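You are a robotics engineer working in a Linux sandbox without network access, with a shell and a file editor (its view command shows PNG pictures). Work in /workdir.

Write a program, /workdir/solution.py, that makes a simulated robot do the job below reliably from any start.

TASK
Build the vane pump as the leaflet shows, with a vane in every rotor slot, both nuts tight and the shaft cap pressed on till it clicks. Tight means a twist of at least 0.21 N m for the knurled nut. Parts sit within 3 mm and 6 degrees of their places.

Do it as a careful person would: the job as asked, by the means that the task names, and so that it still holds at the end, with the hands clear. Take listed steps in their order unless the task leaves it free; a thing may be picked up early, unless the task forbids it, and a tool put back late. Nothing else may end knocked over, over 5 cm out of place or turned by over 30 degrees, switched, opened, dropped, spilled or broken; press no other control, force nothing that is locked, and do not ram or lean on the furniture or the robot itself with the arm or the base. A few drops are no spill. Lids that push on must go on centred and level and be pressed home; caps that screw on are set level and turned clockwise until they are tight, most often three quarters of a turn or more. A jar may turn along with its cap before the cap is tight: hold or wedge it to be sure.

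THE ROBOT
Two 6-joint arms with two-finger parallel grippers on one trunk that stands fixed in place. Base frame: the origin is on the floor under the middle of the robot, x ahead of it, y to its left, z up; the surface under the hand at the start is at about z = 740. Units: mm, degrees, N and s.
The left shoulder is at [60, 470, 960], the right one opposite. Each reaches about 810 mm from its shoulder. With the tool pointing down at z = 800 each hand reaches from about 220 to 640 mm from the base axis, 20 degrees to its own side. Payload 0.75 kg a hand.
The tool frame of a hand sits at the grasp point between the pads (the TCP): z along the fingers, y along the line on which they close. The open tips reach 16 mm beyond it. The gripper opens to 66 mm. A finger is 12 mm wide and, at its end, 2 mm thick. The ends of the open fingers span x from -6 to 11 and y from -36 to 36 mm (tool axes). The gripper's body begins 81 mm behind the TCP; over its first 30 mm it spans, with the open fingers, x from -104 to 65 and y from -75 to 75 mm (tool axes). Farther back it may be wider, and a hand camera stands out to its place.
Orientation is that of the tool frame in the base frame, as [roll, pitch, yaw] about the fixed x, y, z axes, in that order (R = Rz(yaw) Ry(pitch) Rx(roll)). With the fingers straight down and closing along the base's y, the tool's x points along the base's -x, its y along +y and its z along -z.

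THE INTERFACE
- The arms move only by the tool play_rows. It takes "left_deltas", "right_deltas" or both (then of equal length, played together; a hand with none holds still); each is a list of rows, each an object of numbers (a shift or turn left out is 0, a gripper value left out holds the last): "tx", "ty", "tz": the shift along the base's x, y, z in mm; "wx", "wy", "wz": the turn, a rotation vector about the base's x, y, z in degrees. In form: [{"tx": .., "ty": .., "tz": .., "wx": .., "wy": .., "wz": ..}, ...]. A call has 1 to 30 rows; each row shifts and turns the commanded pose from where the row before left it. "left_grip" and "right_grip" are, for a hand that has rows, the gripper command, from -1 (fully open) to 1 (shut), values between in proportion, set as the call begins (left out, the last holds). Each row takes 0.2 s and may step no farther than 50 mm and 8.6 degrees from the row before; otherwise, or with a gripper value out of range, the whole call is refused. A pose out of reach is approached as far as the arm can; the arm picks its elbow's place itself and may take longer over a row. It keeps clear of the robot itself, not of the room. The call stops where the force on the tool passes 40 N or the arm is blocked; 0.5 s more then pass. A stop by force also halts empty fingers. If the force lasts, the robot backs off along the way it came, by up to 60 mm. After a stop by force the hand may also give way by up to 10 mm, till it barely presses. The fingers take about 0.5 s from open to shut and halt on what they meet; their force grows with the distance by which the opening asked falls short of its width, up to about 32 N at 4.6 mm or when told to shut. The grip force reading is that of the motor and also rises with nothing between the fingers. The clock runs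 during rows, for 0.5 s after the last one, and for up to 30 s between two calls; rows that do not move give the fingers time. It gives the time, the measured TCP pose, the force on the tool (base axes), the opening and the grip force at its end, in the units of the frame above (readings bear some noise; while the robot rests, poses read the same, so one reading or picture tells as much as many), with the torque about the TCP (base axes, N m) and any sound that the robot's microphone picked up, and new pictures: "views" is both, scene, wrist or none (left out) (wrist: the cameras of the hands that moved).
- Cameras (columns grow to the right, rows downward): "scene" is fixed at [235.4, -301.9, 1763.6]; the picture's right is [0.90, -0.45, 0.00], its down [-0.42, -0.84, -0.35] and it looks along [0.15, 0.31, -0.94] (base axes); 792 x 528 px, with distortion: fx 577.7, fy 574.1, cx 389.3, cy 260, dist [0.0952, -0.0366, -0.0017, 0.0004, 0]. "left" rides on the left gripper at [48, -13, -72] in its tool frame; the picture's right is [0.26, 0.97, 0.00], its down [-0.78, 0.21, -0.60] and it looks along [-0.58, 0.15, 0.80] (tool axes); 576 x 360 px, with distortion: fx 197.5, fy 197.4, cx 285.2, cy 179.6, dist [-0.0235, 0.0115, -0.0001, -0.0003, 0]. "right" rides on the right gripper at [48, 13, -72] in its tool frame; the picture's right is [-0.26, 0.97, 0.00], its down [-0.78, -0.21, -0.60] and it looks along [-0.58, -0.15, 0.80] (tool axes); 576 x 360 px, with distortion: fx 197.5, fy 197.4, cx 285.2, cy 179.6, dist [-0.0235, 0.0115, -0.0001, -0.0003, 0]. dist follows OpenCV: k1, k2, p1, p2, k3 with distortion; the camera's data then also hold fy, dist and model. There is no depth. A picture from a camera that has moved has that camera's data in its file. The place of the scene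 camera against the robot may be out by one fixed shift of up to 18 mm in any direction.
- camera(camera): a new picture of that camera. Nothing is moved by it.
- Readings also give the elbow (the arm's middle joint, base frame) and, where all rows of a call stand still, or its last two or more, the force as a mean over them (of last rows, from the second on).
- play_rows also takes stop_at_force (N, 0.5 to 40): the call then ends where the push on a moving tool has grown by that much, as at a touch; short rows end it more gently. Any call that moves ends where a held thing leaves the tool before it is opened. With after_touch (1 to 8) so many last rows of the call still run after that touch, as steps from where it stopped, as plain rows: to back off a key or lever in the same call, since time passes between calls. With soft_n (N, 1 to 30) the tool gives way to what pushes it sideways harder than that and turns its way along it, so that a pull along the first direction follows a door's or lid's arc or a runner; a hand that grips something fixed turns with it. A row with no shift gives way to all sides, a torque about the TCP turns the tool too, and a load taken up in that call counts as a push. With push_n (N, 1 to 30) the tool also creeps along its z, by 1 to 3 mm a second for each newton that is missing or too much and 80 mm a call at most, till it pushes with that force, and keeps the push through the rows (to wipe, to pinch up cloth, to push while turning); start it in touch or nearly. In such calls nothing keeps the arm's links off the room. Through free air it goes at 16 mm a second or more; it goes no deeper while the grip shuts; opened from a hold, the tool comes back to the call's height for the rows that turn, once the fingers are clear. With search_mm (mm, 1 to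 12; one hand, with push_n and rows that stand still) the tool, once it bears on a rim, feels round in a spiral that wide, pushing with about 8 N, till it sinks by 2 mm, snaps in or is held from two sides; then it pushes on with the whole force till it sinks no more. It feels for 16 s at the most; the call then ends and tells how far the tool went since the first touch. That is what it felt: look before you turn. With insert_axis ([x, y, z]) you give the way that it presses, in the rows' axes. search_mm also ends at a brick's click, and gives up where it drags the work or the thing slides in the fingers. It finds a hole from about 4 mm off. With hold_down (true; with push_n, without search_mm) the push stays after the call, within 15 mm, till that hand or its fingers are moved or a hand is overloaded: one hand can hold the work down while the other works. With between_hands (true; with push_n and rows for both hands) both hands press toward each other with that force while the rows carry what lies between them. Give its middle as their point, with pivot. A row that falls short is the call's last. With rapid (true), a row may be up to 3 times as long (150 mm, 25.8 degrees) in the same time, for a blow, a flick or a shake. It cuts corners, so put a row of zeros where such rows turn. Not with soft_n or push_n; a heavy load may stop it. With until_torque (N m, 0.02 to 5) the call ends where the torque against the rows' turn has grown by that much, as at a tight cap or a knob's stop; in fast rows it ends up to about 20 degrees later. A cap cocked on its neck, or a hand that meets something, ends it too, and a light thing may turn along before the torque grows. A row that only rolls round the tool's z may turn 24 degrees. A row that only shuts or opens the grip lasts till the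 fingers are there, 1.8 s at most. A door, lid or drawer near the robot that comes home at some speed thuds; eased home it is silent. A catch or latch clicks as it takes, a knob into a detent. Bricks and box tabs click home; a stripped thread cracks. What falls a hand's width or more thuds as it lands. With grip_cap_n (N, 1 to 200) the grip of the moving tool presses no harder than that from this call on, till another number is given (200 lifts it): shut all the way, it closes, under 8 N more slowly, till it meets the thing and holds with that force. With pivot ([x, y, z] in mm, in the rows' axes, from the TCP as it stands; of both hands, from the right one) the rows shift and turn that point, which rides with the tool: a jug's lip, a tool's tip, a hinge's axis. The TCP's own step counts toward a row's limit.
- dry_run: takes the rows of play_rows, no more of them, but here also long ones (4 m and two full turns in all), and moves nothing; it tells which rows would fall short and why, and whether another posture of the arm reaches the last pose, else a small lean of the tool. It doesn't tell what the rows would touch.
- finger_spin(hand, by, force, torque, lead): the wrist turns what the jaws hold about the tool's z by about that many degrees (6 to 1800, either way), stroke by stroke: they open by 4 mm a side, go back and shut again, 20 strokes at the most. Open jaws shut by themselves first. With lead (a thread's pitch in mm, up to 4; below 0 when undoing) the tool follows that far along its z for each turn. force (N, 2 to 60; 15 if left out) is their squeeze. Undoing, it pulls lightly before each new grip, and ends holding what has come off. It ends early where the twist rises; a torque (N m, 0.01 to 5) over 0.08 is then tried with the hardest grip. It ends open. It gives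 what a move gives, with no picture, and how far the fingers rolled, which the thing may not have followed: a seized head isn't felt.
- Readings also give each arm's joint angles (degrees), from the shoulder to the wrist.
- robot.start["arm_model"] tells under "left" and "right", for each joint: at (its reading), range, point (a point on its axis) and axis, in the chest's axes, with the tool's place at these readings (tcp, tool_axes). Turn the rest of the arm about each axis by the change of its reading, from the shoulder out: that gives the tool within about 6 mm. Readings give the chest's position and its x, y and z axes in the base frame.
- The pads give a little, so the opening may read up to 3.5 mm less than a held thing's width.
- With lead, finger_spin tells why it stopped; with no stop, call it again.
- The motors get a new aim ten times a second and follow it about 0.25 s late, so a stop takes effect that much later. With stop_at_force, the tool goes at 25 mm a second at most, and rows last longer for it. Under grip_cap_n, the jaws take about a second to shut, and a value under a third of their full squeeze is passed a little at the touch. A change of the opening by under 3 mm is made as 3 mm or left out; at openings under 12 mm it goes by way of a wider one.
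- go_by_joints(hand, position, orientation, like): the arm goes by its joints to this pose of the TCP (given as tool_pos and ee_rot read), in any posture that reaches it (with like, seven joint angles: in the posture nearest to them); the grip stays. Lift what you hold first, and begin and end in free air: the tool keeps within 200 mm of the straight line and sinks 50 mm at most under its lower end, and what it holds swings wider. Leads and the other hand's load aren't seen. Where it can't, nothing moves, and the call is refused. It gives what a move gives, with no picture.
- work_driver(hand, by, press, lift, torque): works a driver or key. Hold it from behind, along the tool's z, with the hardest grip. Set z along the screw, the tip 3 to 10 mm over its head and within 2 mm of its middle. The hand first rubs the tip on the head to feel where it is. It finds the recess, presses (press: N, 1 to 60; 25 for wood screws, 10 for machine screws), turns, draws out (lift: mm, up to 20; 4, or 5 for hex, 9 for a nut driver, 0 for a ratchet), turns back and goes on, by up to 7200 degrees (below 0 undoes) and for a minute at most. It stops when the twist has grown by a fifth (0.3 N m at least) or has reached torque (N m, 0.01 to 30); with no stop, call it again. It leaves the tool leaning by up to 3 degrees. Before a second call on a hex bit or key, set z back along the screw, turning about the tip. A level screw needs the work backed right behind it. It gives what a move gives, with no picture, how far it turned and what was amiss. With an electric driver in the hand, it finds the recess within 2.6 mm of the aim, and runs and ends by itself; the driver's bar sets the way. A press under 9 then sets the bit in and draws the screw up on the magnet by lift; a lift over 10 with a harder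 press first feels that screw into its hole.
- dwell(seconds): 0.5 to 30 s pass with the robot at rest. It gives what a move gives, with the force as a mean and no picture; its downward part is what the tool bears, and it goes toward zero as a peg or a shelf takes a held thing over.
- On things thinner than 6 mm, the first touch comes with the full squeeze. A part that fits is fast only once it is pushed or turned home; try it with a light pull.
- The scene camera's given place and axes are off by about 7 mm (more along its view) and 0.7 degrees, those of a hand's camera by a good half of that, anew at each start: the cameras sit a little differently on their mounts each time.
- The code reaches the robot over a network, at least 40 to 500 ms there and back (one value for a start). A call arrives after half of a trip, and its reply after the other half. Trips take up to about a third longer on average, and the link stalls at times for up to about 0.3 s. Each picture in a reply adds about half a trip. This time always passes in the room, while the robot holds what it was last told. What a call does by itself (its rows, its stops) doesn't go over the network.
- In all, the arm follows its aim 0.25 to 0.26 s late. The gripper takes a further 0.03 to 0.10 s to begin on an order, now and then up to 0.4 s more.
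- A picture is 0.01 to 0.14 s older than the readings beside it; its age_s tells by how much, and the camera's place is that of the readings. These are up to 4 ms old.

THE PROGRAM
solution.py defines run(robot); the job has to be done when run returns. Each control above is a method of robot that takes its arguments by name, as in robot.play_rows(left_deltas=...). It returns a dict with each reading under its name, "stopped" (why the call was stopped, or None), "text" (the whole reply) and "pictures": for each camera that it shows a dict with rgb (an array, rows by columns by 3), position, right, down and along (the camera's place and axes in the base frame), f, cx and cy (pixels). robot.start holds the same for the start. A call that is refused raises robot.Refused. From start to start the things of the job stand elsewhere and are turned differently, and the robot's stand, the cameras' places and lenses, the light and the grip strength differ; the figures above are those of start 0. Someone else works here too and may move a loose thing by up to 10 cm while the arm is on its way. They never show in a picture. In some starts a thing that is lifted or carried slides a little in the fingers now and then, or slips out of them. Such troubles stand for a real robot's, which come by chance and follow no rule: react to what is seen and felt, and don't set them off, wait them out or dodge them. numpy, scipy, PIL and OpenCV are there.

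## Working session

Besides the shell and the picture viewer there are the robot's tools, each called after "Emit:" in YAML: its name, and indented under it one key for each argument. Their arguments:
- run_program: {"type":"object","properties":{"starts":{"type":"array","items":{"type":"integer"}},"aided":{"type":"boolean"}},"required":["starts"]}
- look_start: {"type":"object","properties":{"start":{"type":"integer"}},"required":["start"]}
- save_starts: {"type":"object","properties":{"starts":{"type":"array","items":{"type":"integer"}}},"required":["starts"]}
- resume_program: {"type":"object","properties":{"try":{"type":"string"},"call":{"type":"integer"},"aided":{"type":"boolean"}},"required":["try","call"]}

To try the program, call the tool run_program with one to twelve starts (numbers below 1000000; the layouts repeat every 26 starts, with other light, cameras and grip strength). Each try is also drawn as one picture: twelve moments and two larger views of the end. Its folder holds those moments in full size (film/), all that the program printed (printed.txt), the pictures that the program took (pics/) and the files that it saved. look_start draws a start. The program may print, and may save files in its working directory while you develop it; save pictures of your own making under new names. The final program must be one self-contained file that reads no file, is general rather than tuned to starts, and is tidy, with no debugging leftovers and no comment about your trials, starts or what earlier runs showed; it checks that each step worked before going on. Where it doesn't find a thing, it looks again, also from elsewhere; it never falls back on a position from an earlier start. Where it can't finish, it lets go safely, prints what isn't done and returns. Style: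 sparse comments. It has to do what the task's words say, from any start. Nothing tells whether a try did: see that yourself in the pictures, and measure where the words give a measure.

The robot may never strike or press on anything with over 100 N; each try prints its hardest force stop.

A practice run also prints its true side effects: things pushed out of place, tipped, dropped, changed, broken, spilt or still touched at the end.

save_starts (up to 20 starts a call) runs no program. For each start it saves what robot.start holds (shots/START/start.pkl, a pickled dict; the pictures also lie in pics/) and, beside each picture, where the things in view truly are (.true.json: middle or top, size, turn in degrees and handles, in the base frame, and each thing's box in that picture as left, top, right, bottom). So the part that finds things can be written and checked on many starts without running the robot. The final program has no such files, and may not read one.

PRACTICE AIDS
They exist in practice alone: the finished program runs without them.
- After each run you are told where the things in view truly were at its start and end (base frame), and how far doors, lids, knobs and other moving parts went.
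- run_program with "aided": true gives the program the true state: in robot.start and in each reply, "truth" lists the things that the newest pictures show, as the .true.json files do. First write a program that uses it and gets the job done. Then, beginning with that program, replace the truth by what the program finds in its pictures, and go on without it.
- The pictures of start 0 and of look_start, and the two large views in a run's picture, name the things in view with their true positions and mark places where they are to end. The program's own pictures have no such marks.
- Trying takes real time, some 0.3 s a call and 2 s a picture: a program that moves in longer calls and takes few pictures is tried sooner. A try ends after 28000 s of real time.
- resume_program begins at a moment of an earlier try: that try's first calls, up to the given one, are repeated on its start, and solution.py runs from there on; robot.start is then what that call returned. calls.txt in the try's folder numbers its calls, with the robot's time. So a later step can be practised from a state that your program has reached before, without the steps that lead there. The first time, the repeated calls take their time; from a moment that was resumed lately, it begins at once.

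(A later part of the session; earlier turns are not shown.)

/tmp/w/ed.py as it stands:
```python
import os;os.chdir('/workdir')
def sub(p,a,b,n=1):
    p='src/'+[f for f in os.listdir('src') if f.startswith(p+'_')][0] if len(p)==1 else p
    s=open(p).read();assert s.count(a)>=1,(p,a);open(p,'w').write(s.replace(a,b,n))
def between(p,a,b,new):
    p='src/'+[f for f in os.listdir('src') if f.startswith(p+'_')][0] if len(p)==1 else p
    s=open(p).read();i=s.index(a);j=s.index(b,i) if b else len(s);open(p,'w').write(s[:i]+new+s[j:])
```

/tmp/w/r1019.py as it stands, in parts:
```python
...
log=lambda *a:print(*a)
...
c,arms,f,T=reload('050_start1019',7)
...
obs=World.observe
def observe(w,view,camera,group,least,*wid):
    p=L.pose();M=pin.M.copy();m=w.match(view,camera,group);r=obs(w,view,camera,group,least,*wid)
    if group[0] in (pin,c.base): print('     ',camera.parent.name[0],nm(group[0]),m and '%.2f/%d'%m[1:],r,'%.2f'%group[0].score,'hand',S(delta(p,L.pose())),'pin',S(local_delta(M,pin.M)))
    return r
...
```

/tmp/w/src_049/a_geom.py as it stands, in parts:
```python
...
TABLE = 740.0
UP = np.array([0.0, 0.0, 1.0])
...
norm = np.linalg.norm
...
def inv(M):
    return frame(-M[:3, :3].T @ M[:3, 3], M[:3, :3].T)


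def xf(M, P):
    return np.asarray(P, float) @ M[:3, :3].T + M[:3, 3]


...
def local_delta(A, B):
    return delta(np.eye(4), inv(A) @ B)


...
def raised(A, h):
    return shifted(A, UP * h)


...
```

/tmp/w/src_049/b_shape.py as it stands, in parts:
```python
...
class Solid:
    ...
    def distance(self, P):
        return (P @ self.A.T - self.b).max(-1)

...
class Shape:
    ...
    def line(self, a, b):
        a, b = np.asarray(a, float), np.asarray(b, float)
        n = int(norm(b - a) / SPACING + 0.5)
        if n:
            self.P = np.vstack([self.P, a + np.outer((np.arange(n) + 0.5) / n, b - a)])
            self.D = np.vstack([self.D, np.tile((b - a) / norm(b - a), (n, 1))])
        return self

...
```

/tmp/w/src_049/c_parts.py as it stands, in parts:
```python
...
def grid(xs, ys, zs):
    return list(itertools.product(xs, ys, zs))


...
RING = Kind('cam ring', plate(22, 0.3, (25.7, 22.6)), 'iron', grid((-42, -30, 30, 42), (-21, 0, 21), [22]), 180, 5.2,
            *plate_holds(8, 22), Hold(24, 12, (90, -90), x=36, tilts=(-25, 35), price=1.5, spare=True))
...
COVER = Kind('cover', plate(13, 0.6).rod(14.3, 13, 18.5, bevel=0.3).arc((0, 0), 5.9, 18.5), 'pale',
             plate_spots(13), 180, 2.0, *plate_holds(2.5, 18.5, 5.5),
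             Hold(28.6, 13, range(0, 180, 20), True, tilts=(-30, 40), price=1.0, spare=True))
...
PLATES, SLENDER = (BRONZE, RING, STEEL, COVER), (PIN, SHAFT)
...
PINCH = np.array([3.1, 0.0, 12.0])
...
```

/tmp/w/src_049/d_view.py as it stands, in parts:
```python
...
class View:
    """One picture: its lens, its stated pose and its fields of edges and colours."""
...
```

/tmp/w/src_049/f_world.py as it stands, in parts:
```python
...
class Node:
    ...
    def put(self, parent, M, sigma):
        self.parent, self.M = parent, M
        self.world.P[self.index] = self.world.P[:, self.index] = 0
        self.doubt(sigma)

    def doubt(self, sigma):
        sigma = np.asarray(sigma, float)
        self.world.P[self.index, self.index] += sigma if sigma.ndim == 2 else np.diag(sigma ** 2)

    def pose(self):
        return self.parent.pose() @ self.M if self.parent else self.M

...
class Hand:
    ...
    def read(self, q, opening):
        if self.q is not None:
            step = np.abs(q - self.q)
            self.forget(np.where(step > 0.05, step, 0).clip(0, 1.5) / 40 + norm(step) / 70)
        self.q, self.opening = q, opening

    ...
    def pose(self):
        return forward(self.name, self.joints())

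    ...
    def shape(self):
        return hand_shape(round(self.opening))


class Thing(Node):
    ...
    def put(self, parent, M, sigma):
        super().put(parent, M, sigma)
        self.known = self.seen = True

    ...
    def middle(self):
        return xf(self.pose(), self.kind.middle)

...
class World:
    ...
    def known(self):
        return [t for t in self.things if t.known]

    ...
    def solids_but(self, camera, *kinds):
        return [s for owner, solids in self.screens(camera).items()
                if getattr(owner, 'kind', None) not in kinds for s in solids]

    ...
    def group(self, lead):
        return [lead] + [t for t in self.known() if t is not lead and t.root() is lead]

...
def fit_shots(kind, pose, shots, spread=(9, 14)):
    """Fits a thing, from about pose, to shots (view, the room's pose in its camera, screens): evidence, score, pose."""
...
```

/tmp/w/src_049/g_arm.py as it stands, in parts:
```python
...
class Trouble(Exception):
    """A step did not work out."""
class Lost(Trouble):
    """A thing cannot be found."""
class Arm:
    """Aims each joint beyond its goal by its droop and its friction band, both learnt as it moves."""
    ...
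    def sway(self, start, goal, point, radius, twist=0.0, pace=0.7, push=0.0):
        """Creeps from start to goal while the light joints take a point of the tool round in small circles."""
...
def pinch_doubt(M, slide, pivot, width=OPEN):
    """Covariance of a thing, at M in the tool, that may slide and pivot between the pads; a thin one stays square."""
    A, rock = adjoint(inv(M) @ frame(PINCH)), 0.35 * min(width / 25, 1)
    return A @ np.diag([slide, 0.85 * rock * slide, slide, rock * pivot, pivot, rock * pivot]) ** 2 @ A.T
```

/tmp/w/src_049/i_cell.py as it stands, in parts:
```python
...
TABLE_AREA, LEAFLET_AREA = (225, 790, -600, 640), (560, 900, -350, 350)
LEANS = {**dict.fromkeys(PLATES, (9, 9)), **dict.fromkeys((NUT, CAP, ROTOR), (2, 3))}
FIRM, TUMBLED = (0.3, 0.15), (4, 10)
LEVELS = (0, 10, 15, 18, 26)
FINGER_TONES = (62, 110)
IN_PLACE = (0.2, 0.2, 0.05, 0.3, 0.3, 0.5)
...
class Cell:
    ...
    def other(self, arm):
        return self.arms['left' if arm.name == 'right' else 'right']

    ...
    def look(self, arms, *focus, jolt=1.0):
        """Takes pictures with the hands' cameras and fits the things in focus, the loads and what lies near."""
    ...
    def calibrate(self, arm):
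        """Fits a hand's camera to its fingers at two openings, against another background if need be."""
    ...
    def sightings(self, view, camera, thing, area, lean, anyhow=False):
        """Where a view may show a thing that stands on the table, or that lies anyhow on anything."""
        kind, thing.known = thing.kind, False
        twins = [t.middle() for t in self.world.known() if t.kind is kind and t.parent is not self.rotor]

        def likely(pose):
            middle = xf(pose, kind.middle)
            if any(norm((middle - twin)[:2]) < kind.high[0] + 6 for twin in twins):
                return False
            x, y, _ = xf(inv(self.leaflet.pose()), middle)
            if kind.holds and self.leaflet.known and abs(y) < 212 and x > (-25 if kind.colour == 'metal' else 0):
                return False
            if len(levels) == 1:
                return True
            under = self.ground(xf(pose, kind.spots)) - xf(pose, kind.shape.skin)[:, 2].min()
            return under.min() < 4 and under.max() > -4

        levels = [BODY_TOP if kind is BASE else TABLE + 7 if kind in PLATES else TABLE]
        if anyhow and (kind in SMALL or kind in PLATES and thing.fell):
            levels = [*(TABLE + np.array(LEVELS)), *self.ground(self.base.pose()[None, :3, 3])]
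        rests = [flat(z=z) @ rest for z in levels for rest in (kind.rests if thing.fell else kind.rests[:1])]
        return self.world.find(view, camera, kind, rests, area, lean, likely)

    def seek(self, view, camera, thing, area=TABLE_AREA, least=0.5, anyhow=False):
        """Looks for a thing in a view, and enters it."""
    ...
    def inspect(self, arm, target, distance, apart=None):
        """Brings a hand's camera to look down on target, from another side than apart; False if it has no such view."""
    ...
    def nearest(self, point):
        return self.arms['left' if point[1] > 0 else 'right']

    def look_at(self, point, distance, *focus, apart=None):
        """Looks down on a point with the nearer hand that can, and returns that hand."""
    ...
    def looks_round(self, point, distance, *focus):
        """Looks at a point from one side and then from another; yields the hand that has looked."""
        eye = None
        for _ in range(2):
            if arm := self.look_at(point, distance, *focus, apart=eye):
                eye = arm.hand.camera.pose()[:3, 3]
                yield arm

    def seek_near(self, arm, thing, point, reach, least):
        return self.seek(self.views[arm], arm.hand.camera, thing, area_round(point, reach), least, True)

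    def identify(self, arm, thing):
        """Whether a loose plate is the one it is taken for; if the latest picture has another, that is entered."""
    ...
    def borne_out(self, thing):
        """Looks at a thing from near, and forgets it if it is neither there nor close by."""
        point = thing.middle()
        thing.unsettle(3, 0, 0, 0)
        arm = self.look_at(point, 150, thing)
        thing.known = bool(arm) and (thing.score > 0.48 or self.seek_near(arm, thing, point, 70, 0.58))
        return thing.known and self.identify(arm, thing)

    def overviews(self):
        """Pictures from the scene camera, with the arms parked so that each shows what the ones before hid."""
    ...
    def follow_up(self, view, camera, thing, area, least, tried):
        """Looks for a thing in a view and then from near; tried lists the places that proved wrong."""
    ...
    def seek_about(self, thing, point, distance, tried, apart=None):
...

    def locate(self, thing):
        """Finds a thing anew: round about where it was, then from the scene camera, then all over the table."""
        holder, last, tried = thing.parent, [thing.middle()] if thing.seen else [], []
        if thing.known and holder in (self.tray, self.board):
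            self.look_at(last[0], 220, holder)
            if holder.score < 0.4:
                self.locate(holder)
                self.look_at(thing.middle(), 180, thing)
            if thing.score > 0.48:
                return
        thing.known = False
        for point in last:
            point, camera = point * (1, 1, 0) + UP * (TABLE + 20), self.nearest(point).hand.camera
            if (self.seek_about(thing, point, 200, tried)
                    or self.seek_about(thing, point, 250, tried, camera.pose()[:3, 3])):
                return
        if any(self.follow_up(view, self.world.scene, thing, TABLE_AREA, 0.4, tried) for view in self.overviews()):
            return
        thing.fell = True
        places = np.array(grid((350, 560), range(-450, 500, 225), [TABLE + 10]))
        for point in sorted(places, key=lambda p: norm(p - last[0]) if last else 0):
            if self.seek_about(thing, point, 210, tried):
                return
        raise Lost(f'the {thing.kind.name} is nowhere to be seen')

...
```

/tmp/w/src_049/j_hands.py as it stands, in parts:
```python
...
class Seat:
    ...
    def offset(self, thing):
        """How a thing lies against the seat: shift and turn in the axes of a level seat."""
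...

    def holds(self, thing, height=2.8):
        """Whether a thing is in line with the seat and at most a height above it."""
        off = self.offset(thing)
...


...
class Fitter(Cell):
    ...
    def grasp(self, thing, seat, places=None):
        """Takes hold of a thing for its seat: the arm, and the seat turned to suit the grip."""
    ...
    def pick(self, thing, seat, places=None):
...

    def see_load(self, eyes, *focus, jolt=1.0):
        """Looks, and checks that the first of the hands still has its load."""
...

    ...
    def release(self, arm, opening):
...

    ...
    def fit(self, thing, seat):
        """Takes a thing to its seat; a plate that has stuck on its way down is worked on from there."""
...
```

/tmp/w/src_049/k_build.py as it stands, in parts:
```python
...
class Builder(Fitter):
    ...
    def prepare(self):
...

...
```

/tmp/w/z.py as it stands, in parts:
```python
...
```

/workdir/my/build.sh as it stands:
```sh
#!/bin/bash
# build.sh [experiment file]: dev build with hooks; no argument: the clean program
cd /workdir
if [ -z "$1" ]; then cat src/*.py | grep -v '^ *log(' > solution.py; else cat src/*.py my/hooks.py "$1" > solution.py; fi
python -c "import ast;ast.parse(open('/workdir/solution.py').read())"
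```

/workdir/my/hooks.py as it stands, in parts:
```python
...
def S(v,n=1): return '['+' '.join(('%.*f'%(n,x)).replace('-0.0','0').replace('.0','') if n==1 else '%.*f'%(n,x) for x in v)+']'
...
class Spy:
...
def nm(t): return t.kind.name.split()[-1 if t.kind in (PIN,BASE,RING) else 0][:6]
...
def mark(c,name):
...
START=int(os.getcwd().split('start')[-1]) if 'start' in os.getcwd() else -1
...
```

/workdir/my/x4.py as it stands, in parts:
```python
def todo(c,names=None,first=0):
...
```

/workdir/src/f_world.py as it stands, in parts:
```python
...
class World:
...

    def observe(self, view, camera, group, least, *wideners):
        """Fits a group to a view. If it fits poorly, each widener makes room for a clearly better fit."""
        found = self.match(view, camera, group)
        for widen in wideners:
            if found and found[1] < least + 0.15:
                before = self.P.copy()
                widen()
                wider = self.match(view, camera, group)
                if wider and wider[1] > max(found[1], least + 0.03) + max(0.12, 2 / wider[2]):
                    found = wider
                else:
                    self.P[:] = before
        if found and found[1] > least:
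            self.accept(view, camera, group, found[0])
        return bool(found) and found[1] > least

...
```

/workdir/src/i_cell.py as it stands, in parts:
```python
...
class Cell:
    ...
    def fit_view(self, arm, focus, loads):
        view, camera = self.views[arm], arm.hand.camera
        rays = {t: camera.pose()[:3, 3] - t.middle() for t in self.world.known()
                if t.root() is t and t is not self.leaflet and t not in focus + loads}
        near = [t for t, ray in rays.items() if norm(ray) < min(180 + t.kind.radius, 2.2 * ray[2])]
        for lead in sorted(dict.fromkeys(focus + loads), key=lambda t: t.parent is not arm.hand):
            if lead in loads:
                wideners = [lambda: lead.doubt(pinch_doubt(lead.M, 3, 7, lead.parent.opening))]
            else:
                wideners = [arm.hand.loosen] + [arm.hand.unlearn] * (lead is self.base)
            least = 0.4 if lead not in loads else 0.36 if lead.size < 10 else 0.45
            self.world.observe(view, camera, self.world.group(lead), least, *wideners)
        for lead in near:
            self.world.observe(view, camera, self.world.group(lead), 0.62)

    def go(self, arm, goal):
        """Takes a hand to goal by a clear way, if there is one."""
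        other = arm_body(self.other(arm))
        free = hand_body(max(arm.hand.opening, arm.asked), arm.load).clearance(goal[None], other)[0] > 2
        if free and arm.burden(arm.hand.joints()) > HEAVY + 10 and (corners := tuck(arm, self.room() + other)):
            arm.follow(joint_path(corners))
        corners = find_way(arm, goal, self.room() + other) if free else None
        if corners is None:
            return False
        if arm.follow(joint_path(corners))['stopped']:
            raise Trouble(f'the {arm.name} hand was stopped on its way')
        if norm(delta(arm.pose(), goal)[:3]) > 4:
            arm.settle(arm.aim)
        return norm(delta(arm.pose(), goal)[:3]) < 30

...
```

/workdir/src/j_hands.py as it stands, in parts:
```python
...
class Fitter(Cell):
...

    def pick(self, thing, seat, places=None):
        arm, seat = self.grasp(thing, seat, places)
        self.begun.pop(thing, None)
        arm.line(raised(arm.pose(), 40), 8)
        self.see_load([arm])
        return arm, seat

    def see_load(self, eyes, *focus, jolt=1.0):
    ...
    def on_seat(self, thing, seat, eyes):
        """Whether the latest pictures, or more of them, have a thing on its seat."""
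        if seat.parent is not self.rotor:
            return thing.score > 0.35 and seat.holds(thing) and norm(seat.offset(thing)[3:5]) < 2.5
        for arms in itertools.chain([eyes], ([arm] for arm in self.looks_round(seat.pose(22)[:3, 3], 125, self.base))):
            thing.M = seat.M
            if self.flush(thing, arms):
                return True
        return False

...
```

View /workdir/my/a.png

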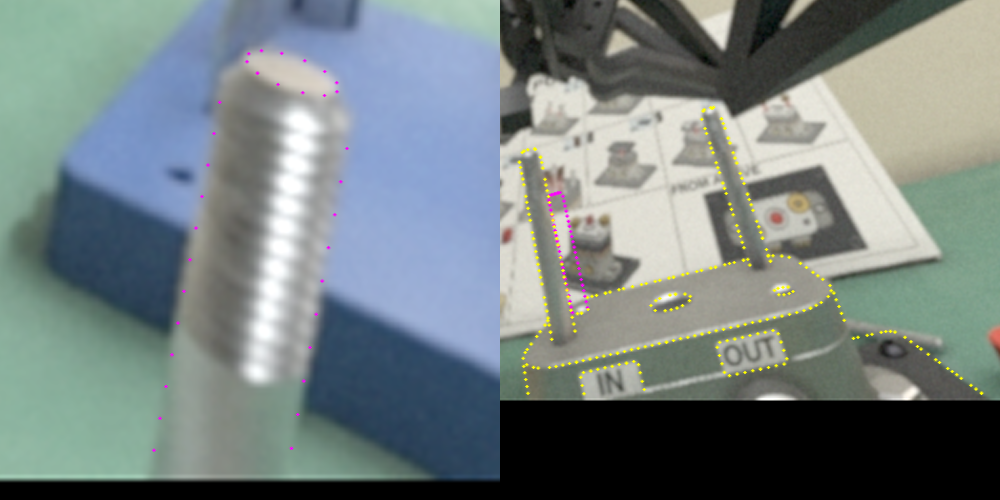

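```bash
cd /workdir && export OMP_NUM_THREADS=1; python - <<'E'
exec(open('/tmp/w/ed.py').read())
sub('f','''    def observe(self, view, camera, group, least, *wideners):
        """Fits a group to a view. If it fits poorly, each widener makes room for a clearly better fit."""''',
'''    def observe(self, view, camera, group, least, *wideners, possible=lambda pose: True):
        """Fits a group to a view. If it fits poorly, each widener makes room for a clearly better, possible fit."""''')
sub('f','''                if wider and wider[1] > max(found[1], least + 0.03) + max(0.12, 2 / wider[2]):
''','''                if (wider and wider[1] > max(found[1], least + 0.03) + max(0.12, 2 / wider[2])
                        and possible(camera.pose() @ wider[0])):
''')
between('i','''            if lead in loads:
                wideners''','''        for lead in near:''','''            if lead in loads:
                self.world.observe(view, camera, [lead], 0.45,
                                   lambda: lead.doubt(pinch_doubt(lead.M, 3, 7, lead.parent.opening)),
                                   possible=functools.partial(self.may_hold, lead))
            else:
                wideners = [arm.hand.loosen] + [arm.hand.unlearn] * (lead is self.base)
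                self.world.observe(view, camera, self.world.group(lead), 0.4, *wideners)
''')
sub('i','''                self.world.observe(view, camera, [lead], 0.45,
''','''                self.world.observe(view, camera, [lead], 0.36 if lead.size < 10 else 0.45,
''')
sub('i','''    def go(self, arm, goal):
''','''    def may_hold(self, load, pose):
        """Whether a load may have slid to a pose: it is still between the pads, and its own hand's picture agrees."""
        hand, kind = load.parent, load.kind
        shots = [(self.views[self.arms[hand.name]], inv(hand.camera.pose()), self.world.solids_but(hand.camera, kind))]
        new, old = (fit_shots(kind, M, shots, (0.7, 1))[1] for M in (pose, load.pose()))
        pinch = xf(inv(pose) @ hand.pose(), PINCH)
        log('   slid?', S(local_delta(load.pose(), pose)), '%.2f %.2f' % (new, old), '%.1f' % min(s.distance(pinch) for s in kind.shape.solids))
        return new > old - 0.1 and min(s.distance(pinch) for s in kind.shape.solids) < 5

    def go(self, arm, goal):
''')
E
python /tmp/w/r1019.py 20 | grep "off\|slid\| pin 0" | cut -c1-120 | head -60
```

```text
Traceback (most recent call last):
  File "/tmp/w/r1019.py", line 26, in <module>
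    _look(c,arms,*[c.base]*(n>50),jolt=3 if n>70 else 1)
    ~~~~~^^^^^^^^^^^^^^^^^^^^^^^^^^^^^^^^^^^^^^^^^^^^^^^
  File "/workdir/src/i_cell.py", line 57, in look
    self.fit_view(arm, [t.root() for t in focus], loads)
    ~~~~~~~~~~~~~^^^^^^^^^^^^^^^^^^^^^^^^^^^^^^^^^^^^^^^
  File "<string>", line 66, in fit_view
  File "/workdir/src/i_cell.py", line 66, in fit_view
    self.world.observe(view, camera, [lead], 0.36 if lead.size < 10 else 0.45,
    ~~~~~~~~~~~~~~~~~~^^^^^^^^^^^^^^^^^^^^^^^^^^^^^^^^^^^^^^^^^^^^^^^^^^^^^^^^
TypeError: observe() got an unexpected keyword argument 'possible'
```

```bash
cd /workdir && export OMP_NUM_THREADS=1; sed -i 's/def observe(w,view,camera,group,least,\*wid):/def observe(w,view,camera,group,least,*wid,**k):/; s/r=obs(w,view,camera,group,least,\*wid)/r=obs(w,view,camera,group,least,*wid,**k)/' /tmp/w/r1019.py; python /tmp/w/r1019.py 12 | grep "off\|slid\| pin 0" | cut -c1-120 | head -60; grep -n "\.observe(" src/*.py
```

```text
      l pin 0.58/28 True 0.61 hand [0 0 0 0 0 0] pin [-0.2 0.1 -0.7 0.1 0.1 0]
47 off [254.9 18 -41.2 0.1 0.2 -6.6] err [-0.5 -0.1 0 2.2 -0.6 1.5]
      l pin 0.74/50 True 0.73 hand [0 0 0 0 0 0] pin [0.6 0.9 0 0.7 -0.5 0]
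50 off [255.7 19.3 -1.2 0.8 -0.1 -6.5] err [-0.4 -0.2 0 2.1 -0.5 1.5]
      l pin 0.48/50 True 0.50 hand [0 0 0 0 0 0] pin [0.7 1 0.2 1 -0.8 0]
53 off [2.3 -0.9 35.9 0.5 -0.9 -39.8] err [-0.2 -0.2 0 2 -0.4 1.9]
      l pin 0.55/48 True 0.54 hand [0 0 0 0 0 0] pin [0.1 0.2 0.1 0.1 -0.1 0]
      r pin 0.40/32 False 0.54 hand [0 0 0 0 0 0] pin [0 0 0 0 0 0]
57 off [0.6 -0.6 33.4 0.2 -0.7 -39.5] err [0 -0.2 0.1 2 -0.7 2.2]
      l pin 0.50/47 True 0.51 hand [0 0 0 0 0 0] pin [0 0.3 -0.1 0.3 0.1 0]
      r pin 0.45/32 False 0.51 hand [0 0 0 0 0 0] pin [0 0 0 0 0 0]
59 off [-1.4 2.7 23.3 0.7 0.4 -39.9] err [0 -0.2 0.1 2.1 -0.7 1.9]
      l pin 0.52/47 True 0.52 hand [0 0 0 0 0 0] pin [0.1 0.3 -0.1 0.1 0.1 0]
   slid? [-9.3 -11 -3.4 -0.7 0.7 0] 0.32 0.51 8.3
      r pin 0.31/19 False 0.52 hand [0 0 0 0 0 0] pin [0 0 0 0 0 0]
62 off [-2 1.7 14.4 0.2 0.4 -39.5] err [0 -0.1 0.1 2.1 -0.7 1.7]
      l pin 0.57/47 True 0.56 hand [0 0 0 0 0 0] pin [0.1 0.1 -0.1 -0.1 0 0]
      r pin 0.34/34 False 0.56 hand [0 0 0 0 0 0] pin [0 0 0 0 0 0]
65 off [13.4 2.1 18.3 -0.2 -0.5 -39.9] err [0 -0.2 0.1 2.2 -0.7 1.8]
      l pin 0.55/47 True 0.54 hand [0 0 0 0 0 0] pin [0.1 0.1 -0.1 0 0 0]
   slid? [-2.2 -2.6 1.4 0.2 -0.1 0] 0.56 0.54 -2.0
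      r pin 0.23/33 True 0.57 hand [0 0 0 0 0 0] pin [-2.4 -2.7 1.3 -0.5 0.5 0]
69 off [19.1 3.8 18.1 -0.3 0 -39.8] err [0 -0.2 0.1 2.2 -0.8 1.9]
      l pin 0.49/49 True 0.50 hand [0 0 0 0 0 0] pin [0.8 1.4 0.2 1.4 -0.5 0]
      r pin 0.79/30 True 0.62 hand [0 0.1 0 0 0 0] pin [-0.2 -0.3 0.1 0.1 -0.1 0]
72 off [29.3 7 18.1 1.5 -1.3 -39.4] err [0.1 -0.2 0.2 2.2 -0.9 2.1]
      l pin 0.55/48 True 0.55 hand [0 0 0 0 0 0] pin [0.7 0.7 -0.4 0.8 -0.6 0]
      r pin 0.78/31 True 0.64 hand [0 0.1 0 0 0 0] pin [-0.4 -0.5 0.2 -0.3 0.2 0]
75 off [38.7 7.3 12 2 -2.9 -39.2] err [0 -0.2 0.2 2.2 -0.9 2.1]
      l pin 0.52/49 True 0.53 hand [0 0 0 0 0 0] pin [0.3 0.5 -0.2 0.4 -0.2 0]
      r pin 0.81/30 True 0.63 hand [0 0 0 0 0 0] pin [-0.3 -0.4 0.1 -0.3 0.2 0]
77 off [39.4 10.4 11.9 2.5 -2.4 -39.4] err [0.1 -0.3 0.2 2.1 -0.9 2.2]
      l pin 0.54/49 True 0.55 hand [0 0 0 0 0 0] pin [-0.1 0.3 -0.1 0.3 0.2 0]
      r pin 0.82/29 True 0.65 hand [0 0 0 0 0 0] pin [-0.2 -0.2 0.1 -0.3 0.2 0]
79 off [39.7 9.4 19.5 2.9 -1.2 -40] err [0 -0.3 0.2 2.1 -0.9 2.2]
src/i_cell.py:66:                self.world.observe(view, camera, [lead], 0.36 if lead.size < 10 else 0.45,
src/i_cell.py:71:                self.world.observe(view, camera, self.world.group(lead), 0.4, *wideners)
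src/i_cell.py:73:            self.world.observe(view, camera, self.world.group(lead), 0.62)
src/i_cell.py:272:        self.world.observe(view, camera, [thing], 0.45)
src/j_hands.py:143:            if not self.world.observe(self.views[arm], arm.hand.camera, [thing], 0.48):
```

```bash
cd /workdir && export OMP_NUM_THREADS=1; python - <<'E'
exec(open('/tmp/w/ed.py').read())
sub('j','''        if seat.parent is not self.rotor:
            return thing.score > 0.35 and seat.holds(thing) and norm(seat.offset(thing)[3:5]) < 2.5
''','''        if seat.parent is not self.rotor:
            shown = thing.score > 0.35
            if shown and thing.score < 0.58:
                scores = (thing.score for _ in self.looks_round(thing.middle(), 135, thing))
                shown = next(scores, 1) > 0.45 or next(scores, 0) > 0.45
            return shown and seat.holds(thing) and norm(seat.offset(thing)[3:5]) < 2.5
''')
sub('j','''        arm.line(raised(arm.pose(), 40), 8)
        self.see_load([arm])
        return arm, seat
''','''        start = arm.pose()
        for tries in range(4):
            if tries:
                arm.line(start, 4, free=False)
                arm.sway(start, raised(start, 20), thing.M[:3, 3], 0.5 * tries, pace=1)
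            arm.line(raised(start, 40), 8)
            if (arm.pose() - start)[2, 3] > 20:
                self.see_load([arm])
                return arm, seat
        arm.line(start, 4, free=False)
        self.shunned[thing, arm, arm.hold] += 0.7
        thing.put(*place, IN_PLACE)
        self.release(arm, arm.hold.wide)
        arm.line(raised(start, 40), 8)
        raise Trouble(f'the {thing.kind.name} is stuck')
''')
sub('j','''    def pick(self, thing, seat, places=None):
        arm, seat = self.grasp(thing, seat, places)
''','''    def pick(self, thing, seat, places=None):
        """Grasps a thing and lifts it, easing it out if it jams in its hole."""
        place = thing.parent, thing.M
        arm, seat = self.grasp(thing, seat, places)
''')
sub('i','''        twins = [t.middle() for t in self.world.known() if t.kind is kind and t.parent is not self.rotor]
''','''        twins = [t.middle() for t in self.world.known() if t.kind is kind and t.parent is not self.rotor
                 or kind in (RING, COVER) and t.parent is self.board]
        margin = 25 if kind.colour == 'metal' else 45 * (kind in PLATES and thing.fell)
''')
sub('i','''x > (-25 if kind.colour == 'metal' else 0):''','''x > -margin:''')
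sub('i','''        arm = self.look_at(point, 150, thing)
''','''        arm = self.look_at(point, 150 if thing.kind.holds else 230, thing)
''')
sub('i','''        self.world.observe(view, camera, [thing], 0.45)
        return True
''','''        self.world.observe(view, camera, [thing], 0.45)
        return self.identify(arm, thing)
''')
between('i','''    def locate(self, thing):''',None,'''    def comb(self, things):
        """Looks over the table with the hands' cameras for those of some upright things that are missing."""
        for point in LOOKOUTS:
            missing = [t for t in things if not t.known]
            if missing and (arm := self.look_at(point, 210)):
                for thing in [t for t in missing if self.seek_near(arm, t, point, 160, 0.5)]:
                    self.borne_out(thing)
        return all(thing.known for thing in things)

    def locate(self, thing):
        """Finds a thing anew: round about where it was, then from the scene camera, then all over the table."""
        holder, last, tried = thing.parent, [thing.middle()] if thing.seen else [], []
        if thing.known and holder in (self.tray, self.board):
            self.look_at(last[0], 220, holder)
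            if holder.score < 0.4:
                self.locate(holder)
                self.look_at(thing.middle(), 180, thing)
            if thing.score > 0.48:
                return
        thing.known = False
        for point in last:
            point, camera = point * (1, 1, 0) + UP * (TABLE + 20), self.nearest(point).hand.camera
            if (self.seek_about(thing, point, 200, tried)
                    or self.seek_about(thing, point, 250, tried, camera.pose()[:3, 3])):
                return
        if any(self.follow_up(view, self.world.scene, thing, TABLE_AREA, 0.4, tried) for view in self.overviews()):
            return
        if not thing.fell and thing.kind not in SLENDER and self.comb([thing]):
            return
        thing.fell = True
        for point in sorted(LOOKOUTS, key=lambda p: norm(p - last[0]) if last else 0):
            if self.seek_about(thing, point, 210, tried):
                return
        raise Lost(f'the {thing.kind.name} is nowhere to be seen')

    def survey(self):
        self.world.scene.put(None, View(self.robot.start['pictures']['scene']).pose, (16, 16, 20, 0.7, 0.7, 0.7))
        for arm in self.arms.values():
            self.calibrate(arm)
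        holders, loose = (self.tray, self.base, self.board), (self.cover, self.ring, self.cap, *self.nuts)
        for view in self.overviews():
            for thing in (self.leaflet, *holders, *loose):
                if not thing.known:
                    area = LEAFLET_AREA if thing is self.leaflet else TABLE_AREA
                    self.seek(view, self.world.scene, thing, area, 0.55 if thing.kind in LEANS else 0.4)
            if all(thing.known for thing in self.world.things):
                break
        for thing in holders[::-1]:
            if thing.known:
                self.look_at(thing.middle(), 230, thing)
            if not thing.known or thing.score < 0.4:
                self.locate(thing)
        for plate in (self.cover, self.ring):
            if plate.known:
                self.borne_out(plate)
        self.comb(loose)
        arm = self.other(self.nearest(self.base.middle()))
        if self.inspect(arm, self.base.middle(), 200):
            self.look([arm], self.base)


''')
sub('i','''LEVELS = (0,''','''LOOKOUTS = np.array(grid((350, 560), range(-450, 500, 225), [TABLE + 10]))
LEVELS = (0,''')
E
tail -c 300 src/i_cell.py | cat -A | tail -5; diff <(tail -c 100 /tmp/w/src_049/i_cell.py | cat -A) <(tail -c 100 src/i_cell.py | cat -A)
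```

```text
        arm = self.other(self.nearest(self.base.middle()))$
        if self.inspect(arm, self.base.middle(), 200):$
            self.look([arm], self.base)$
$
$
```

```bash
cd /workdir && export OMP_NUM_THREADS=1; python - <<'E'
exec(open('/tmp/w/ed.py').read())
sub('j','''            if (arm.pose() - start)[2, 3] > 20:
                self.see_load([arm])
                return arm, seat
''','''            self.see_load([arm])
            if (arm.pose() - start)[2, 3] > 20:
                return arm, seat
''')
sub('i',"if not thing.fell and thing.kind not in SLENDER and self.comb([thing]):","if not holder and not thing.fell and self.comb([thing]):")
E
cat > my/x13.py <<'E'
PLAN={1019:(0,1),207:(0,),158:(0,)}
FAKE={207:[2],158:[4]}
_line=Arm.line
def line(s,goal,step=20.0,free=True,**o):
    f=FAKE.get(START)
    if f and f[0]>0 and s.load and step==8 and sys._getframe(1).f_code.co_name=='pick':
        f[0]-=1;goal=raised(goal,-37);log('FAKE jam')
    return _line(s,goal,step,free,**o)
Arm.line=line
def run(robot):
    c=Builder(Spy(robot))
    try:
        c.prepare();mark(c,'survey')
        log('KNOWN',[(nm(t),S(t.middle(),0)) if t.known else (nm(t),None) for t in c.world.things if not t.parent])
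        todo(c,PLAN.get(START,()))
    except Exception: log(traceback.format_exc())
    mark(c,'end')
E
my/build.sh my/x13.py
```

```text
(no output)
```

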